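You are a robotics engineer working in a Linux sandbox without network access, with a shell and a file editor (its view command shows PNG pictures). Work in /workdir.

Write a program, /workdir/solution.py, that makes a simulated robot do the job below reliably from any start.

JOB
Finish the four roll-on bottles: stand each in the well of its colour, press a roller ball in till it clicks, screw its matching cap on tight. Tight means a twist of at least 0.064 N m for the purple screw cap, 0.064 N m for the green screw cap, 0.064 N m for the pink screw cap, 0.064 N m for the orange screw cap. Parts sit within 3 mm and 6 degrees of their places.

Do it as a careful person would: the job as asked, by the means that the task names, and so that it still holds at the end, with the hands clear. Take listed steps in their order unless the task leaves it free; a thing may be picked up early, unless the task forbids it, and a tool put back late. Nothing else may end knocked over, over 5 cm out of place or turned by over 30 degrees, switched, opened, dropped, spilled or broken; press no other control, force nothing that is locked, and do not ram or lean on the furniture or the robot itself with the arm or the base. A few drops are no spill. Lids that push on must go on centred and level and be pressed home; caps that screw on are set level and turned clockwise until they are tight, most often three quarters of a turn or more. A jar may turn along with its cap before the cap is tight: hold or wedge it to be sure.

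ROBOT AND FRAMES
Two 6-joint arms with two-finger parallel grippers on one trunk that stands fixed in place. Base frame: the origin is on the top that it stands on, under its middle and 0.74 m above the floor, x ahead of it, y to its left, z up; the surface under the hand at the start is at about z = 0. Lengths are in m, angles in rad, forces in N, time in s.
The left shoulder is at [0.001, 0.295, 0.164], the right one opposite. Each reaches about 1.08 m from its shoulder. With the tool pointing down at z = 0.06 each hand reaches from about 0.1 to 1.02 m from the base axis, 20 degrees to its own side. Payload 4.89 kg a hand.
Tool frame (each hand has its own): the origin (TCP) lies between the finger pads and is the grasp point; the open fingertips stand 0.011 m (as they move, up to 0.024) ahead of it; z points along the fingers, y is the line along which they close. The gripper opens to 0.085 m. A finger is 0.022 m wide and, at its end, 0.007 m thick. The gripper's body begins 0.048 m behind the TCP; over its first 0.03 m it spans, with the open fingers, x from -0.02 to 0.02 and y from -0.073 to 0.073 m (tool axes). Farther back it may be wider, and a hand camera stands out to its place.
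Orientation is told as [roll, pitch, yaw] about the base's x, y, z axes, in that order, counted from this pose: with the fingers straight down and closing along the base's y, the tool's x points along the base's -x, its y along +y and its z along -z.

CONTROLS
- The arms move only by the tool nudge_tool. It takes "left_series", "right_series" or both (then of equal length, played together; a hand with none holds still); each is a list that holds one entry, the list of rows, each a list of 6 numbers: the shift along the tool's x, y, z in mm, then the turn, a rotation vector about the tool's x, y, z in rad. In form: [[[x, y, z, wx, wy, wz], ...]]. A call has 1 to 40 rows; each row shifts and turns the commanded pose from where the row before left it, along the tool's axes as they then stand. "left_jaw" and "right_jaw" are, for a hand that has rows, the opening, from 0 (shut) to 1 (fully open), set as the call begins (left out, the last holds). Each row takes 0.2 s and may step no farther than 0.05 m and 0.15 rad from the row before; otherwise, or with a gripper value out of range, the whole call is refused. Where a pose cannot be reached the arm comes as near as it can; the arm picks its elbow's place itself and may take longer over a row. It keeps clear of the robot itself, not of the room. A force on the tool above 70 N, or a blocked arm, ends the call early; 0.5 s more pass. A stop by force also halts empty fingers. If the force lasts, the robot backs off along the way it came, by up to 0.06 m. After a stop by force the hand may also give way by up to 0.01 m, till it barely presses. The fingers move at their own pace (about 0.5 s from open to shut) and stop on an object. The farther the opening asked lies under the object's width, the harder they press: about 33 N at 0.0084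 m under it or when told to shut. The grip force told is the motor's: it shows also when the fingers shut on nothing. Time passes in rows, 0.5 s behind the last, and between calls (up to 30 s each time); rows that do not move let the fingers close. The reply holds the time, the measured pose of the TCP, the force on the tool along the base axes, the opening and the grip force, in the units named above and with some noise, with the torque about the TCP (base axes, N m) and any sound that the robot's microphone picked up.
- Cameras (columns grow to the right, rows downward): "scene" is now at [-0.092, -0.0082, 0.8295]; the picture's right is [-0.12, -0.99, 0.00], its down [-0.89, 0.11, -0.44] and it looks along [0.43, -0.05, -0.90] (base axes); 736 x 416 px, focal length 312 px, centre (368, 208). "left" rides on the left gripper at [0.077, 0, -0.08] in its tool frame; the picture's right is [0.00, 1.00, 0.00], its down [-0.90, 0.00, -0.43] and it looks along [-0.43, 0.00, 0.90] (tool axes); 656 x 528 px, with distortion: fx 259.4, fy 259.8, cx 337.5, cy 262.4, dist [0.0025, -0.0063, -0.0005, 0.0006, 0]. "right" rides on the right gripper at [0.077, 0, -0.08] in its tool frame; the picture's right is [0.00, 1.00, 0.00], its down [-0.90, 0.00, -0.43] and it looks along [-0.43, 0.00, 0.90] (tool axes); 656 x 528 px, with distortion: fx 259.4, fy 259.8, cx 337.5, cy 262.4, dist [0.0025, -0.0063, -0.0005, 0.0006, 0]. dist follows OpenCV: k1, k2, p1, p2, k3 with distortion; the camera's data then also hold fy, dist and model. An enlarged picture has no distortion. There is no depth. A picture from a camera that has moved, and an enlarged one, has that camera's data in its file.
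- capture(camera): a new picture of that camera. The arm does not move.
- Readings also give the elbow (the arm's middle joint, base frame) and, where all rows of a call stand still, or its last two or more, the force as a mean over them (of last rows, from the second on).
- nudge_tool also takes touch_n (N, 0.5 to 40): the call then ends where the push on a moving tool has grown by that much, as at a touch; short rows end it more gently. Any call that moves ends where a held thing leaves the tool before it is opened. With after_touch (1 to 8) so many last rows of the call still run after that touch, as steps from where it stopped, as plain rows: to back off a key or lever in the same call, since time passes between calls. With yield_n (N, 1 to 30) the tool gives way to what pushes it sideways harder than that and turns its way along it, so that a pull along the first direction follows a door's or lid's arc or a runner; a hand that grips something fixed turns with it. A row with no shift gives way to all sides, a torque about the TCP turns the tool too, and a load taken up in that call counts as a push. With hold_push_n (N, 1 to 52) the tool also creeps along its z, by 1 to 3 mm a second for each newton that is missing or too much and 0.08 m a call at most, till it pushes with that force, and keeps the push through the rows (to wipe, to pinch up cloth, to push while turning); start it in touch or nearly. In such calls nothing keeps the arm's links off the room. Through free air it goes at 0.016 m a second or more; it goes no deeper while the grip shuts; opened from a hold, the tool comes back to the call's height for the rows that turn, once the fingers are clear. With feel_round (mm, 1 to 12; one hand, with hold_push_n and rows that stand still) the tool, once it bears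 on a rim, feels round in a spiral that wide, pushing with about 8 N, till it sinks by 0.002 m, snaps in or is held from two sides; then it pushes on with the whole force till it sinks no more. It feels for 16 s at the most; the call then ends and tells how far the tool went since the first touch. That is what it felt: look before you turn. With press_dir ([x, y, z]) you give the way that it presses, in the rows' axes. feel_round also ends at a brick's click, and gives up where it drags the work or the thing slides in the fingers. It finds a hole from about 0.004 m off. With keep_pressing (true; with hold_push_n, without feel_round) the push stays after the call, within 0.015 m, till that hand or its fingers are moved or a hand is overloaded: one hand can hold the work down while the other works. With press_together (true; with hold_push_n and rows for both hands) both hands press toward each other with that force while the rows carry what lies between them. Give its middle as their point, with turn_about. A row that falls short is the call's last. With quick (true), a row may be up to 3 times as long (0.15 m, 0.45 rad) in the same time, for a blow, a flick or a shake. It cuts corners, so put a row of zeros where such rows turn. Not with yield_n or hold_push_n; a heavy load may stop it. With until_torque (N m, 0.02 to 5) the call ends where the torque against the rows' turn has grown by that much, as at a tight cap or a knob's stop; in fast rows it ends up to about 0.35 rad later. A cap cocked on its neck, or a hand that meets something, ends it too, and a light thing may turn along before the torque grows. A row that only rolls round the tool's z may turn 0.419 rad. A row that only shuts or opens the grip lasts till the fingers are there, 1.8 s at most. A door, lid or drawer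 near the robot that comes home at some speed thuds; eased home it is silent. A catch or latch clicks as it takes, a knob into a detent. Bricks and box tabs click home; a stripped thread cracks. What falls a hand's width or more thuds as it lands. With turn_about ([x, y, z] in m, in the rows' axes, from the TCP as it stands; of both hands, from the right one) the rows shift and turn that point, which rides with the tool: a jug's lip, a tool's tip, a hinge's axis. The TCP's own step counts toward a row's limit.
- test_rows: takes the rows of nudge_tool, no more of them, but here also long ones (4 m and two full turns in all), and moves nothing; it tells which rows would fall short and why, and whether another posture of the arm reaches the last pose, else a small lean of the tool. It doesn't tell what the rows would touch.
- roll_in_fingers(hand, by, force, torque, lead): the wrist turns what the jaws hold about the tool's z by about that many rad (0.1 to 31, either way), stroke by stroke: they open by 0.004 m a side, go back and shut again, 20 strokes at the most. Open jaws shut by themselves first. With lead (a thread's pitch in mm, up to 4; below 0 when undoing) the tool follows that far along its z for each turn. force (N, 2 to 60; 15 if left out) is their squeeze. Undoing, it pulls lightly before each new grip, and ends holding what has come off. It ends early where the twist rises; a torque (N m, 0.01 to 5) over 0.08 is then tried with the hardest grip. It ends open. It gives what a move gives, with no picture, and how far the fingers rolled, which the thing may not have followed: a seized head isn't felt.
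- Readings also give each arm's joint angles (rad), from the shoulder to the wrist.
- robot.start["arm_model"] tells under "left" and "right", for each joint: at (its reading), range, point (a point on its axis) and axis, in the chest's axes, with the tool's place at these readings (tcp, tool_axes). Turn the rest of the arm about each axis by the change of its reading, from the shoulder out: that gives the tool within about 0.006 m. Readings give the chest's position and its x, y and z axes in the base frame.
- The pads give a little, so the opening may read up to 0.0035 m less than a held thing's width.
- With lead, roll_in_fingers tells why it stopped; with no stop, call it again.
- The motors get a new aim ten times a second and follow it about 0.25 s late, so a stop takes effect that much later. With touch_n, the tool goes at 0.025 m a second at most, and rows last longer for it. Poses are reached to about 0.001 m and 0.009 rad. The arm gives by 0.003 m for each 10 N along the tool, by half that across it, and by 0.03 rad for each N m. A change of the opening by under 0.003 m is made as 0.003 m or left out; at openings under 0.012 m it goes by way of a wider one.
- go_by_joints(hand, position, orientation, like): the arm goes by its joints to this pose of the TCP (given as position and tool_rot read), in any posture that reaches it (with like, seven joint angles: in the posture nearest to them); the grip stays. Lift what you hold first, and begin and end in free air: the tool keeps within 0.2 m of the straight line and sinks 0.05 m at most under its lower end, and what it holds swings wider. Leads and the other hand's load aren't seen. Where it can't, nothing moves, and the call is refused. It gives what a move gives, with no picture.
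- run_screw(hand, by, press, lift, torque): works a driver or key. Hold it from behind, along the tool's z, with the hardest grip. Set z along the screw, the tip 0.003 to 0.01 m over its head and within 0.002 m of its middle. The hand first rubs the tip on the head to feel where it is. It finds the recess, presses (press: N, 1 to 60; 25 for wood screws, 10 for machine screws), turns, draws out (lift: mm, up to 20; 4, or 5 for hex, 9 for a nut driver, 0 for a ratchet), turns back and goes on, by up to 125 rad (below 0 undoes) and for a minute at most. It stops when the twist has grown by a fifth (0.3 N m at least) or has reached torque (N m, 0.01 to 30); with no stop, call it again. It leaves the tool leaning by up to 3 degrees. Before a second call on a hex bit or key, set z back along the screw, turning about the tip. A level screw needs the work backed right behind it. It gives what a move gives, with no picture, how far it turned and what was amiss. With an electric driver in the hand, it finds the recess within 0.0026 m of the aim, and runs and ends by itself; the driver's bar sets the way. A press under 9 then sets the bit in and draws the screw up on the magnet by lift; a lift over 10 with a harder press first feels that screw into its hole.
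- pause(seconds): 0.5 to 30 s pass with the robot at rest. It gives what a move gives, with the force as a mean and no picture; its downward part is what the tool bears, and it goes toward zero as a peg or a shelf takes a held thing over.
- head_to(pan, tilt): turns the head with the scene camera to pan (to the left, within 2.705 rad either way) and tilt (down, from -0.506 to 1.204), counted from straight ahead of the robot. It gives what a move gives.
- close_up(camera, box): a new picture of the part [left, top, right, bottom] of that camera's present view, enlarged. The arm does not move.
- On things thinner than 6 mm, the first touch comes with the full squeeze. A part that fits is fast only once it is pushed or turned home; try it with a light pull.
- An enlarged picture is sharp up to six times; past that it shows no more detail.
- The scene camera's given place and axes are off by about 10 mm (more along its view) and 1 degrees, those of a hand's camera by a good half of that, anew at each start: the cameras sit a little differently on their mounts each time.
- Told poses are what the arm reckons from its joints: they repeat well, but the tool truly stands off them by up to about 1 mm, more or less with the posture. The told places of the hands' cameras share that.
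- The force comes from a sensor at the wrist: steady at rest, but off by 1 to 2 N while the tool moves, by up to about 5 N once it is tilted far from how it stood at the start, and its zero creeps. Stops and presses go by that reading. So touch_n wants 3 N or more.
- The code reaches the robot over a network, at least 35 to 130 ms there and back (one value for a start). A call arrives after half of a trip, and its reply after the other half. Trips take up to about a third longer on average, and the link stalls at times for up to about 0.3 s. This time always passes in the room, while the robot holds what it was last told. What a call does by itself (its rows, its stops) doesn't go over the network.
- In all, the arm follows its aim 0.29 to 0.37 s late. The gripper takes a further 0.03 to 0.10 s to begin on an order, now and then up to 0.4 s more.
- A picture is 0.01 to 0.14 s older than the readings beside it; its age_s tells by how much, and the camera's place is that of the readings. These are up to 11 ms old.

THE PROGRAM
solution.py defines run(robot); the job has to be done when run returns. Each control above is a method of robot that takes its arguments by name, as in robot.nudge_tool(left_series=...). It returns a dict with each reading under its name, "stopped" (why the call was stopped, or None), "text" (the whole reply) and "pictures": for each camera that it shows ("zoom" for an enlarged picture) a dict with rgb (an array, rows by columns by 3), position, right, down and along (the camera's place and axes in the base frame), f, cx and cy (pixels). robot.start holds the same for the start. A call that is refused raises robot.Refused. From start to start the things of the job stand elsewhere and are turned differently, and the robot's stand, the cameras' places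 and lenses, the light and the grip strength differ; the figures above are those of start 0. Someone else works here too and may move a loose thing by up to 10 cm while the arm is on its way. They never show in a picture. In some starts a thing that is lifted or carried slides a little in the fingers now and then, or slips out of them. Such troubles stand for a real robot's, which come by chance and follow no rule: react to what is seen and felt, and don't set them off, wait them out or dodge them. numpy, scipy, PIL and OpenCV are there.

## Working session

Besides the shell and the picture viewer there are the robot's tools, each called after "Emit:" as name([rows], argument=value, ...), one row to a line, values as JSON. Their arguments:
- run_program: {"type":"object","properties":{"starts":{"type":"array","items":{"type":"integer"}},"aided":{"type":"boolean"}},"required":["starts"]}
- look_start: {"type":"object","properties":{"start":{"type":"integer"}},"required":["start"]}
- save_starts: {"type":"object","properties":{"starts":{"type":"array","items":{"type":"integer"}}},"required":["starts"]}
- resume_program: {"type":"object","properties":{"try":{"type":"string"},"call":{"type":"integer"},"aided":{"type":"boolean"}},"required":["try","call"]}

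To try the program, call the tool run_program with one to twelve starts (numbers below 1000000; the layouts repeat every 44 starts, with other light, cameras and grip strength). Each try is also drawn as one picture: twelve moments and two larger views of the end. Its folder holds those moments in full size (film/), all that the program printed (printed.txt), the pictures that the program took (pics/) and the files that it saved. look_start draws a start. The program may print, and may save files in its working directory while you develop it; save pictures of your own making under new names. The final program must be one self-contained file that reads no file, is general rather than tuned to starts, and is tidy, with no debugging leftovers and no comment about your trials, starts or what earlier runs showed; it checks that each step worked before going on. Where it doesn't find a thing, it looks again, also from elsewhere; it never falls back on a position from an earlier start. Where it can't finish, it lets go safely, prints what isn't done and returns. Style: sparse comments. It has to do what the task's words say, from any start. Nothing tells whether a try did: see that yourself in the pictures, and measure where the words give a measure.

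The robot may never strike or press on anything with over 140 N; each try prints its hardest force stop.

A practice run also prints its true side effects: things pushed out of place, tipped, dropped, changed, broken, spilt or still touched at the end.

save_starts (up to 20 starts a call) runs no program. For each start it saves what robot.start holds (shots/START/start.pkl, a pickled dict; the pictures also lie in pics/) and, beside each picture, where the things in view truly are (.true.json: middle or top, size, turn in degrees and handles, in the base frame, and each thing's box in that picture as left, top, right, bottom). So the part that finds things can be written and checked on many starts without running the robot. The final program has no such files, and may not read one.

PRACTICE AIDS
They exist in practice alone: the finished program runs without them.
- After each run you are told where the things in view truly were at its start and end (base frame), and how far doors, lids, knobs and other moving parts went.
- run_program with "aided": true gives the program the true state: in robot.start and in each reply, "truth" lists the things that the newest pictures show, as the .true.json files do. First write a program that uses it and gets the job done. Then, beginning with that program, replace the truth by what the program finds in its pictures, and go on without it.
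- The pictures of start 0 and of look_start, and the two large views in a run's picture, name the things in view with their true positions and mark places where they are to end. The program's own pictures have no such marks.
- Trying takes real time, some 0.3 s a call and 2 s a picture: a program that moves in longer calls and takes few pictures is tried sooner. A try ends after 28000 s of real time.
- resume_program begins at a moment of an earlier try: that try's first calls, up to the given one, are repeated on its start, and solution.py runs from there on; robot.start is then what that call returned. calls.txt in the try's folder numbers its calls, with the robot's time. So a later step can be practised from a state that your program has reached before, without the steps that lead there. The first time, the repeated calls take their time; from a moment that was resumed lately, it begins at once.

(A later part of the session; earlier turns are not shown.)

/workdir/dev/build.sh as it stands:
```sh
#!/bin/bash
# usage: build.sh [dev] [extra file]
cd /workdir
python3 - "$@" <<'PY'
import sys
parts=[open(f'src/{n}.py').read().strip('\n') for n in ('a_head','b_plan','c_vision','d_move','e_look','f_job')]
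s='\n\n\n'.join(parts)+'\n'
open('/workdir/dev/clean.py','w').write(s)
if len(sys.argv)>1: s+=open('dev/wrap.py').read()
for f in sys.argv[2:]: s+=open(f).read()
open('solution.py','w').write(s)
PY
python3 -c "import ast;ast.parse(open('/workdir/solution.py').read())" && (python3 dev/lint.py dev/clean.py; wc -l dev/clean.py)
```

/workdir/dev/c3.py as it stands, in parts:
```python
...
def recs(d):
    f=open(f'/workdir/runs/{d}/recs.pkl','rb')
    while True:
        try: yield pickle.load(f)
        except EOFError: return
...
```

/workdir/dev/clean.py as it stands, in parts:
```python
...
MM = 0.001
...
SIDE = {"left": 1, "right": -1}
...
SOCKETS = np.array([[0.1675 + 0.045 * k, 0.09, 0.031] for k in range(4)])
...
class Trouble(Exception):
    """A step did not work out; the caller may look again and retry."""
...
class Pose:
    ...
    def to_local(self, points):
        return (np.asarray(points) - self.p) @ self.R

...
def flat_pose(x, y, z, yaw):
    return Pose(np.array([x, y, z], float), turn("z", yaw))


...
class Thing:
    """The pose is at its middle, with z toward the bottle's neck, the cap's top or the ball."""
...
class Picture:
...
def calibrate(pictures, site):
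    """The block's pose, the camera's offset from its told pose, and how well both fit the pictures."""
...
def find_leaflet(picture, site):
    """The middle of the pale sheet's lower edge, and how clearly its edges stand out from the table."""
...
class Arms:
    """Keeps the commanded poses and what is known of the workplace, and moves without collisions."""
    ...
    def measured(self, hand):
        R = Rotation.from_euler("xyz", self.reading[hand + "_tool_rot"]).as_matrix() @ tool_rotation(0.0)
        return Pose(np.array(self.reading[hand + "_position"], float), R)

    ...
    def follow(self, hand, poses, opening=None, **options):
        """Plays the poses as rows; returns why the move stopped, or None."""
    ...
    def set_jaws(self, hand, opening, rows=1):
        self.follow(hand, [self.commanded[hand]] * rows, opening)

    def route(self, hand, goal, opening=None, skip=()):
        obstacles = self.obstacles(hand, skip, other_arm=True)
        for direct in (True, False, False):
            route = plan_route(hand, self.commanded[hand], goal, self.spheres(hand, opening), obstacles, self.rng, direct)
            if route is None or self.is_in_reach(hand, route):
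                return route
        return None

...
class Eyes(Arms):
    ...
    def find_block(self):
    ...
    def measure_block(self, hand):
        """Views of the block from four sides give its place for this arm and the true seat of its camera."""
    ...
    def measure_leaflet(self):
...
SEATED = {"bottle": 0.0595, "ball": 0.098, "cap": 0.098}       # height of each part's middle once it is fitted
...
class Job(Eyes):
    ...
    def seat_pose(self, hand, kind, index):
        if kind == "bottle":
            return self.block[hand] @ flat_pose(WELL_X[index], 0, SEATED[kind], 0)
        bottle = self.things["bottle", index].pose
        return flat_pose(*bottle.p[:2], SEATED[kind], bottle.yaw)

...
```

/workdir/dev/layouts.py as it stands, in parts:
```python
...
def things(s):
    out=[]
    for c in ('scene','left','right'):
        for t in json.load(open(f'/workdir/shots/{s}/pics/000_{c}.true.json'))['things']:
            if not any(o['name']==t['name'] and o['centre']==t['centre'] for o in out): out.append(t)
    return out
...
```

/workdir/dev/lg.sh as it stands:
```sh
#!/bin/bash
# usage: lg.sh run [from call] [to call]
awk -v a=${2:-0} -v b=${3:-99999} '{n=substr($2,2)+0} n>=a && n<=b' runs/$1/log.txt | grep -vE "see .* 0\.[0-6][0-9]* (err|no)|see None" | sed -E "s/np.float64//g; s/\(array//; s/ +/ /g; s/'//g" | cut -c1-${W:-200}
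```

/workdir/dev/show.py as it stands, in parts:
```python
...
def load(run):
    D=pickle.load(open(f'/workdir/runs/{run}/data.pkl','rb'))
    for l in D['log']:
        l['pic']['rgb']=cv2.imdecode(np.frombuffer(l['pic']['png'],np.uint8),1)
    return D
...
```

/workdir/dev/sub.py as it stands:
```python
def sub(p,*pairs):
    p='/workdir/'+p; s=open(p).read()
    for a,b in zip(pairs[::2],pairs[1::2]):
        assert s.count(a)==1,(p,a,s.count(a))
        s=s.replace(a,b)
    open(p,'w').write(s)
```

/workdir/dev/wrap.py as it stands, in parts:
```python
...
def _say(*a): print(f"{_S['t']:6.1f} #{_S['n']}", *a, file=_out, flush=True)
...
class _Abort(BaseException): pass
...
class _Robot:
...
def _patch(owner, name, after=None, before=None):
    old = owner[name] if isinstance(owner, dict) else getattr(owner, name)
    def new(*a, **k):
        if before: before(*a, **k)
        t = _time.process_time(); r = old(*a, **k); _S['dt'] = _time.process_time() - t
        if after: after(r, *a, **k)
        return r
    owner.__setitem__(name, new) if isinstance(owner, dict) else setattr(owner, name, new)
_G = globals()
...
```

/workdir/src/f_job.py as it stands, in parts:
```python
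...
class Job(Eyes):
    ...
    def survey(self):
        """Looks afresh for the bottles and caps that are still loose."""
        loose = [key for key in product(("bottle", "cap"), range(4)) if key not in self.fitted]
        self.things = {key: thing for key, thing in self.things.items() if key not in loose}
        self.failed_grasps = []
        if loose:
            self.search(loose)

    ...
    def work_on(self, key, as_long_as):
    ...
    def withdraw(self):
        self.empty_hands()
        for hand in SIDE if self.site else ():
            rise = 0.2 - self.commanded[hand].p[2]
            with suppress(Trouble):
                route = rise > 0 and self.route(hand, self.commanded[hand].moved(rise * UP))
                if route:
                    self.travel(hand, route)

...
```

```bash
cd /workdir && cat > dev/drop3.py <<'EOF'

_LIMIT = 60
_R = np.random.default_rng(); _KIND = _G.get('_KIND', 'cap')
def _drop(s, hand):
    _S['arm'] = None; _S['back'] = False
    _say('DROP', s.load[hand].name, s.site.to_local(s.measured(hand).p) / MM)
    s.set_jaws(hand, s.grip_width + 0.006); s.set_jaws(hand, 0.0)
    raise Trouble('test drop')
_travel = Arms.travel
def _tr(s, hand, route, opening=None):
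    if s.load[hand] and _S.get('arm') == 'carry' and _S.get('going'):
        s.follow(hand, route[:_R.integers(1, len(route) + 1)]); _drop(s, hand)
    _travel(s, hand, route, opening)
    if s.load[hand] and _S.get('arm') == 'lift': _drop(s, hand)
Arms.travel = _tr
_go = Arms.go
def _g(s, hand, *a, **k):
    _S['going'] = True
    try: return _go(s, hand, *a, **k)
    finally: _S['going'] = False
Arms.go = _g
_patch(Job, 'put_down', lambda r, *a: _S.update(back=True))
def _run3(s):
    s.find_block()
    for hand in SIDE: s.measure_block(hand)
    s.measure_leaflet()
    for index, socket in enumerate(SOCKETS): s.things["ball", index] = Thing("ball", index, s.site @ flat_pose(*socket, 0))
    s.survey(); lost = set(); ok = 0
    for n in range(16):
        key = (_KIND, n % 4)
        if key in lost: continue
        _S['arm'] = 'lift' if _R.random() < 0.5 else 'carry'; _S['back'] = False
        def pending(key): return not _S['back']
        for k in range(2):
            s.work_on(key, pending)
            if not _S['back']: s.things.pop(key, None); s.failed_grasps = []
        if _S['back']: ok += 1
        else: lost.add(key); _pr('LOST', key, s.site.to_local(s.last_place[key]) / MM)
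    _pr('recovered', ok, 'lost', len(lost)); raise _Abort()
Job.run = _run3
Job.is_due = lambda s, key: False
_pr = print
def print(*a, **k):
    if 'file' in k or 'test drop' not in str(a[0]): _pr(*a, **k)
EOF
dev/build.sh dev dev/drop3.py
```

```text
longest line 133
1767 dev/clean.py
```

Emit:
run_program(starts=[22,30,7,18], aided=true)

```text
start 22: the program ran to its end; ended at 744 s after 539 calls; force stops 0; side effects: none; picture: runs/036_start22/film.png
truly, at the start (base frame, m): lavender oil bottle middle [0.387, 0.243, 0.048], turned -91.0 degrees; mint oil bottle middle [0.219, 0.429, 0.048], turned 86.0 degrees; rose oil bottle middle [0.394, 0.34, 0.048], turned -65.0 degrees; orange oil bottle middle [0.182, 0.227, 0.048], turned 79.0 degrees; roller ball middle [0.421, -0.033, 0.031], turned -81.0 degrees; purple screw cap middle [0.401, 0.136, 0.024], turned -123.0 degrees; roller ball middle [0.428, -0.077, 0.031], turned -81.0 degrees; green screw cap middle [0.449, -0.204, 0.024], turned -163.0 degrees; roller ball middle [0.435, -0.121, 0.031], turned -81.0 degrees; pink screw cap middle [0.285, -0.207, 0.024], turned 158.0 degrees; roller ball middle [0.442, -0.166, 0.031], turned -81.0 degrees; orange screw cap middle [0.313, -0.123, 0.024], turned -172.0 degrees; roll-on bottle leaflet middle [0.586, 0.184, 0.133], turned -83.0 degrees; capping block middle [0.306, 0.119, 0.03], turned -81.0 degrees; grey work board middle [0.325, 0.122, 0.014], turned -81.0 degrees
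truly, at the end (base frame, m): lavender oil bottle middle [0.387, 0.243, 0.048], turned -91.0 degrees; mint oil bottle middle [0.219, 0.429, 0.048], turned 86.0 degrees; rose oil bottle middle [0.394, 0.34, 0.048], turned -65.0 degrees; orange oil bottle middle [0.182, 0.227, 0.048], turned 79.0 degrees; roller ball middle [0.421, -0.033, 0.031], turned -81.0 degrees; purple screw cap middle [0.26, -0.07, 0.028], turned 136.0 degrees; roller ball middle [0.428, -0.077, 0.031], turned -81.0 degrees; green screw cap middle [0.407, 0.165, 0.024], turned 179.0 degrees; roller ball middle [0.435, -0.121, 0.031], turned -81.0 degrees; pink screw cap middle [0.205, -0.539, 0.012], turned 74.0 degrees; roller ball middle [0.442, -0.166, 0.031], turned -81.0 degrees; orange screw cap middle [0.419, 0.076, 0.028], turned -61.0 degrees; grey work board middle [0.325, 0.122, 0.014], turned -81.0 degrees; capping block middle [0.306, 0.119, 0.03], turned -81.0 degrees; roll-on bottle leaflet middle [0.586, 0.184, 0.133], turned -83.0 degrees
176s #152 pink cap: neither hand can get at it
180s #157 pink cap: neither hand can get at it
180s #157 LOST ('cap', 2) [ 635.1 -201.    12. ]
744s #539 recovered 12 lost 1
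aborted
t 743.7 calls 539 real 1273

start 30: the program ran to its end; ended at 884 s after 700 calls; force stops 0; side effects: none; picture: runs/036_start30/film.png
truly, at the start (base frame, m): lavender oil bottle middle [0.062, 0.224, 0.013], turned 177.0 degrees; mint oil bottle middle [0.141, 0.293, 0.048], turned -58.0 degrees; rose oil bottle middle [0.186, 0.303, 0.048], turned 96.0 degrees; orange oil bottle middle [0.063, 0.129, 0.013], turned 122.0 degrees; roller ball middle [0.342, -0.181, 0.031], turned -88.0 degrees; purple screw cap middle [0.362, -0.36, 0.024], turned 175.0 degrees; roller ball middle [0.343, -0.226, 0.031], turned -88.0 degrees; green screw cap middle [0.238, -0.419, 0.012], turned 86.0 degrees; roller ball middle [0.345, -0.271, 0.031], turned -88.0 degrees; pink screw cap middle [0.255, -0.248, 0.024], turned -142.0 degrees; roller ball middle [0.346, -0.316, 0.031], turned -88.0 degrees; orange screw cap middle [0.208, -0.259, 0.024], turned 176.0 degrees; roll-on bottle leaflet middle [0.52, 0.058, 0.133], turned -86.0 degrees; capping block middle [0.246, -0.017, 0.03], turned -88.0 degrees; grey work board middle [0.266, -0.016, 0.014], turned -88.0 degrees
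truly, at the end (base frame, m): lavender oil bottle middle [0.062, 0.224, 0.013], turned 177.0 degrees; mint oil bottle middle [0.141, 0.293, 0.048], turned -58.0 degrees; rose oil bottle middle [0.186, 0.303, 0.048], turned 96.0 degrees; orange oil bottle middle [0.063, 0.129, 0.013], turned 122.0 degrees; roller ball middle [0.342, -0.181, 0.031], turned -88.0 degrees; purple screw cap middle [0.349, 0.048, 0.028], turned -133.0 degrees; roller ball middle [0.343, -0.226, 0.031], turned -88.0 degrees; green screw cap middle [0.354, -0.102, 0.028], turned -133.0 degrees; roller ball middle [0.345, -0.271, 0.031], turned -88.0 degrees; pink screw cap middle [0.352, -0.013, 0.028], turned 19.0 degrees; roller ball middle [0.346, -0.316, 0.031], turned -88.0 degrees; orange screw cap middle [0.314, 0.196, 0.028], turned 49.0 degrees; capping block middle [0.246, -0.017, 0.03], turned -88.0 degrees; roll-on bottle leaflet middle [0.52, 0.058, 0.133], turned -86.0 degrees; grey work board middle [0.266, -0.016, 0.014], turned -88.0 degrees
544s #436 green cap: it is no longer where it was
884s #700 recovered 16 lost 0
aborted
t 884.0 calls 700 real 1538

start 7: the program ran to its end; ended at 763 s after 669 calls; force stops 0; side effects: none; picture: runs/036_start7/film.png
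truly, at the start (base frame, m): lavender oil bottle middle [0.237, 0.338, 0.048], turned 90.0 degrees; mint oil bottle middle [0.214, 0.199, 0.048], turned 61.0 degrees; rose oil bottle middle [0.421, 0.332, 0.048], turned 79.0 degrees; orange oil bottle middle [0.456, 0.114, 0.048], turned -114.0 degrees; roller ball middle [0.417, -0.169, 0.031], turned -89.0 degrees; purple screw cap middle [0.452, -0.109, 0.024], turned 153.0 degrees; roller ball middle [0.418, -0.214, 0.031], turned -89.0 degrees; green screw cap middle [0.344, -0.342, 0.024], turned -2.0 degrees; roller ball middle [0.419, -0.259, 0.031], turned -89.0 degrees; pink screw cap middle [0.247, 0.079, 0.024], turned 136.0 degrees; roller ball middle [0.419, -0.304, 0.031], turned -89.0 degrees; orange screw cap middle [0.468, -0.169, 0.024], turned -148.0 degrees; roll-on bottle leaflet middle [0.596, 0.038, 0.133], turned -89.0 degrees; capping block middle [0.324, -0.003, 0.03], turned -89.0 degrees; grey work board middle [0.344, -0.002, 0.014], turned -89.0 degrees
truly, at the end (base frame, m): lavender oil bottle middle [0.237, 0.338, 0.048], turned 90.0 degrees; mint oil bottle middle [0.214, 0.199, 0.048], turned 61.0 degrees; rose oil bottle middle [0.421, 0.332, 0.048], turned 79.0 degrees; orange oil bottle middle [0.456, 0.114, 0.048], turned -114.0 degrees; roller ball middle [0.417, -0.169, 0.031], turned -89.0 degrees; purple screw cap middle [0.244, 0.265, 0.028], turned -87.0 degrees; roller ball middle [0.418, -0.214, 0.031], turned -89.0 degrees; green screw cap middle [0.394, 0.208, 0.028], turned -66.0 degrees; roller ball middle [0.419, -0.259, 0.031], turned -89.0 degrees; pink screw cap middle [0.312, -0.213, 0.028], turned 65.0 degrees; roller ball middle [0.419, -0.304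, 0.031], turned -89.0 degrees; orange screw cap middle [0.305, 0.206, 0.028], turned 121.0 degrees; capping block middle [0.324, -0.003, 0.03], turned -89.0 degrees; grey work board middle [0.344, -0.002, 0.014], turned -89.0 degrees; roll-on bottle leaflet middle [0.596, 0.038, 0.133], turned -89.0 degrees
487s #418 green cap: the fingers did not close round it
763s #669 recovered 16 lost 0
aborted
t 763.4 calls 669 real 1392

start 18: the program ran to its end; ended at 846 s after 683 calls; force stops 0; side effects: none; picture: runs/036_start18/film.png
truly, at the start (base frame, m): lavender oil bottle middle [0.358, 0.107, 0.048], turned -129.0 degrees; mint oil bottle middle [0.39, 0.257, 0.048], turned 91.0 degrees; rose oil bottle middle [0.43, 0.107, 0.048], turned -121.0 degrees; orange oil bottle middle [0.29, 0.107, 0.048], turned -136.0 degrees; roller ball middle [0.406, -0.229, 0.031], turned -87.0 degrees; purple screw cap middle [0.405, -0.087, 0.024], turned 149.0 degrees; roller ball middle [0.408, -0.274, 0.031], turned -87.0 degrees; green screw cap middle [0.245, -0.296, 0.024], turned 0.0 degrees; roller ball middle [0.41, -0.319, 0.031], turned -87.0 degrees; pink screw cap middle [0.279, -0.409, 0.024], turned 165.0 degrees; roller ball middle [0.413, -0.364, 0.031], turned -87.0 degrees; orange screw cap middle [0.526, -0.321, 0.012], turned 170.0 degrees; roll-on bottle leaflet middle [0.591, -0.038, 0.133], turned -86.0 degrees; capping block middle [0.307, -0.067, 0.03], turned -87.0 degrees; grey work board middle [0.327, -0.066, 0.014], turned -87.0 degrees
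truly, at the end (base frame, m): lavender oil bottle middle [0.358, 0.107, 0.048], turned -129.0 degrees; mint oil bottle middle [0.39, 0.257, 0.048], turned 91.0 degrees; rose oil bottle middle [0.43, 0.107, 0.048], turned -121.0 degrees; orange oil bottle middle [0.29, 0.107, 0.048], turned -136.0 degrees; roller ball middle [0.406, -0.229, 0.031], turned -87.0 degrees; purple screw cap middle [0.246, -0.34, 0.028], turned 97.0 degrees; roller ball middle [0.408, -0.274, 0.031], turned -87.0 degrees; green screw cap middle [0.406, 0.028, 0.028], turned -96.0 degrees; roller ball middle [0.41, -0.319, 0.031], turned -87.0 degrees; roller ball middle [0.413, -0.364, 0.031], turned -87.0 degrees; orange screw cap middle [0.307, 0.204, 0.028], turned 18.0 degrees; capping block middle [0.307, -0.067, 0.03], turned -87.0 degrees; grey work board middle [0.327, -0.066, 0.014], turned -87.0 degrees; roll-on bottle leaflet middle [0.591, -0.038, 0.133], turned -86.0 degrees
463s #366 orange cap: it is no longer where it was
846s #683 recovered 16 lost 0
aborted
t 845.8 calls 683 real 1458
```

```bash
cd /workdir && grep -n "calibrate\|leaflet" runs/035_start110/log.txt; cat > dev/mkres.py <<'EOF'
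# usage: mkres.py RUN "set of keys not yet fitted" -> dev/res.py, an extra for resume_program
import sys, pickle; sys.path.insert(0,'/workdir/dev')
from clean import *
f=open(f'/workdir/runs/{sys.argv[1]}/recs.pkl','rb'); recs=[]
try:
    while True: recs.append(pickle.load(f))
except EOFError: pass
def pic(r): return Picture(cv2.imdecode(np.frombuffer(r['png'],np.uint8),1),Pose(*r['pose']),r['f'],r['centre'])
cal=[r for r in recs if r['tag']=='cal']; ns=sorted({r['n'] for r in cal}); out={}
for hand,n in zip(SIDE,ns):
    rs=[r for r in cal if r['n']==n]; out[hand]=calibrate([pic(r) for r in rs],Pose(*rs[0]['site']))[:2]
r=[r for r in recs if r['tag']=='leaflet'][-1]; leaf=find_leaflet(pic(r),Pose(*r['site']))[0]
P=lambda p: f"Pose(np.array({p.p.tolist()}), np.array({p.R.tolist()}))"
open('/workdir/dev/res.py','w').write(f'''
_LIMIT = 12
_init = _Robot.__init__
def _i(s, r):
    _init(s, r); s.start = dict(r.pause(seconds=0.5)); s.start['pictures'] = {{c: r.capture(camera=c)['pictures'][c] for c in ('scene', 'left', 'right')}}
_Robot.__init__ = _i
def _fb(s):
    s.block = dict(left={P(out['left'][0])}, right={P(out['right'][0])}); s.site = s.block['right']
    s.offset.update(left={P(out['left'][1])}, right={P(out['right'][1])}); s.leaflet = {P(leaf)}
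Job.find_block = _fb; Job.measure_block = lambda s, h: None; Job.measure_leaflet = lambda s: None
_sv = Job.survey
def _s2(s):
    if not s.fitted:
        for key in product(SEATED, range(4)):
            if key not in {sys.argv[2]}:
                s.fitted.add(key); s.things[key] = Thing(*key, s.seat_pose('left', *key))
    _sv(s)
Job.survey = _s2
''')
EOF
python3 dev/mkres.py 035_start110 "{('cap',3)}" && dev/build.sh dev dev/res.py
```

```text
5:  10.5 #13 calibrate 4 [305.5 118.8   0. ] -81.02 [-3.2  4.8 15.7] [-0.2 -0.  -0.3] 0.99
10:  24.0 #27 calibrate 4 [305.9 118.3   0. ] -81.25 [-1.3  3.4  1.7] [-0.1  0.7 -0.3] 1.0
12:  29.7 #32 leaflet 0.92 
longest line 133
1767 dev/clean.py
```

Emit:
resume_program(try="035_start110", call=522, aided=true)

```text
start 110: the program ran to its end; ended at 967 s after 127 calls; force stops 0; side effects: none; picture: runs/037_start110/film.png
truly, at the start (base frame, m): lavender oil bottle middle [0.387, 0.243, 0.048], turned -91.0 degrees; mint oil bottle middle [0.219, 0.429, 0.048], turned 86.0 degrees; rose oil bottle middle [0.394, 0.34, 0.048], turned -65.0 degrees; orange oil bottle middle [0.182, 0.227, 0.048], turned 79.0 degrees; roller ball middle [0.421, -0.033, 0.031], turned -81.0 degrees; purple screw cap middle [0.401, 0.136, 0.024], turned -123.0 degrees; roller ball middle [0.428, -0.077, 0.031], turned -81.0 degrees; green screw cap middle [0.449, -0.204, 0.024], turned -163.0 degrees; roller ball middle [0.435, -0.121, 0.031], turned -81.0 degrees; pink screw cap middle [0.285, -0.207, 0.024], turned 158.0 degrees; roller ball middle [0.442, -0.166, 0.031], turned -81.0 degrees; orange screw cap middle [0.313, -0.123, 0.024], turned -172.0 degrees; roll-on bottle leaflet middle [0.586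, 0.184, 0.133], turned -83.0 degrees; capping block middle [0.306, 0.119, 0.03], turned -81.0 degrees; grey work board middle [0.325, 0.122, 0.014], turned -81.0 degrees
truly, at the end (base frame, m): lavender oil bottle middle [0.293, 0.202, 0.06], turned -84.0 degrees; mint oil bottle middle [0.301, 0.146, 0.06], turned 96.0 degrees; rose oil bottle middle [0.31, 0.091, 0.06], turned -84.0 degrees; orange oil bottle middle [0.319, 0.036, 0.06], turned 96.0 degrees; purple screw cap middle [0.293, 0.202, 0.098], turned 66.0 degrees; green screw cap middle [0.301, 0.146, 0.098], turned -148.0 degrees; pink screw cap middle [0.31, 0.091, 0.098], turned 18.0 degrees; roller ball middle [0.319, 0.036, 0.098], turned -45.0 degrees; orange screw cap middle [0.319, 0.036, 0.098], turned 44.0 degrees; capping block middle [0.306, 0.119, 0.03], turned -81.0 degrees; grey work board middle [0.325, 0.122, 0.014], turned -81.0 degrees; roll-on bottle leaflet middle [0.586, 0.184, 0.133], turned -83.0 degrees
t 967.0 calls 123 real 492
```

```bash
cd /workdir && W=140 dev/lg.sh 037_start110 | grep -v "view.*False" | cut -c1-140 | sed -n '8,34p'; python3 - <<'EOF'
import sys; sys.path.insert(0,'dev')
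from sub import sub
sub('src/f_job.py','rise = 0.2 - self','rise = 0.25 - self')
EOF
dev/build.sh dev; cp -r src dev/src_038
```

```text
 809.5 #22 view left True [-200. -200. 0.]
 813.2 #26 view left True [-200. 200. 0.]
 815.2 #29 view right True [ 200. -200. 0.]
 819.4 #32 view right True [200. 200. 0.]
 823.5 #35 view right True [ 450. -200. 0.]
 823.5 #37 see (orange cap, lying) 0.84 err [-1.1 0.6 0. ] tilt 89
 823.5 #38 work_on (cap, 3) is_due
 823.5 #38 plan orange cap lying shift left cost 8.2 down -0.77 cpu 0.2
 834.4 #44 see (orange cap, lying) 0.91 err [-0.2 1.2 -0. ] tilt 89
 834.4 #44 plan orange cap lying shift left cost 7.1 down -0.77 cpu 0.3
 837.0 #48 see (orange cap, lying) 0.89 err [ 0.3 0.9 -0. ] tilt 89
 837.0 #48 plan orange cap lying shift left cost 6.7 down -0.77 cpu 0.2
 839.5 #52 see (orange cap, lying) 0.93 err [ 0. 1.5 -0. ] tilt 89
 839.5 #52 plan orange cap lying shift left cost 7.0 down -0.77 cpu 0.3
 842.2 #56 see (orange cap, lying) 0.9 err [ 0.4 1. -0. ] tilt 89
 842.2 #56 plan orange cap lying shift left cost 5.4 down -0.77 cpu 0.3
 847.5 #59 l 12 {touch_n: 7} [ 292.6 -504.6 25.6] F [-0.6, 1.5, 0.6] Tz 0.12 w 0.0469 []
 850.2 #61 put_down left shift
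 859.2 #64 l 19 {touch_n: 4} [ 341.5 -174.5 49.9] F [-0.7, 0.5, 1.2] Tz 0.01 w 0.0312 [stopped in row 16 (left hand): the force on the tool 
 883.6 #72 view right True [300.8 -14.3 25.7]
 883.6 #73 see (orange cap, lying) 0.99 err [-0.7 -0. -0. ] tilt 89
 883.6 #73 plan orange cap lying tip right cost 1.1 down -0.87 cpu 0.1
 886.1 #77 see (orange cap, lying) 0.91 err [-0.4 -0.2 -0. ] tilt 89
 886.1 #77 plan orange cap lying tip right cost -0.6 down -0.87 cpu 0.1
 891.1 #80 r 12 {touch_n: 7} [ 328.2 -174.6 41.3] F [-0.4, -2.5, 1.2] Tz 0.15 w 0.04 []
 894.0 #82 put_down right tip
 903.0 #85 r 19 {touch_n: 4} [ 283.9 -138.6 39.1] F [1.0, 2.9, 1.2] Tz 0.33 w 0.0235 [stopped in row 17 (right hand): the force on the tool 
longest line 133
1767 dev/clean.py
```

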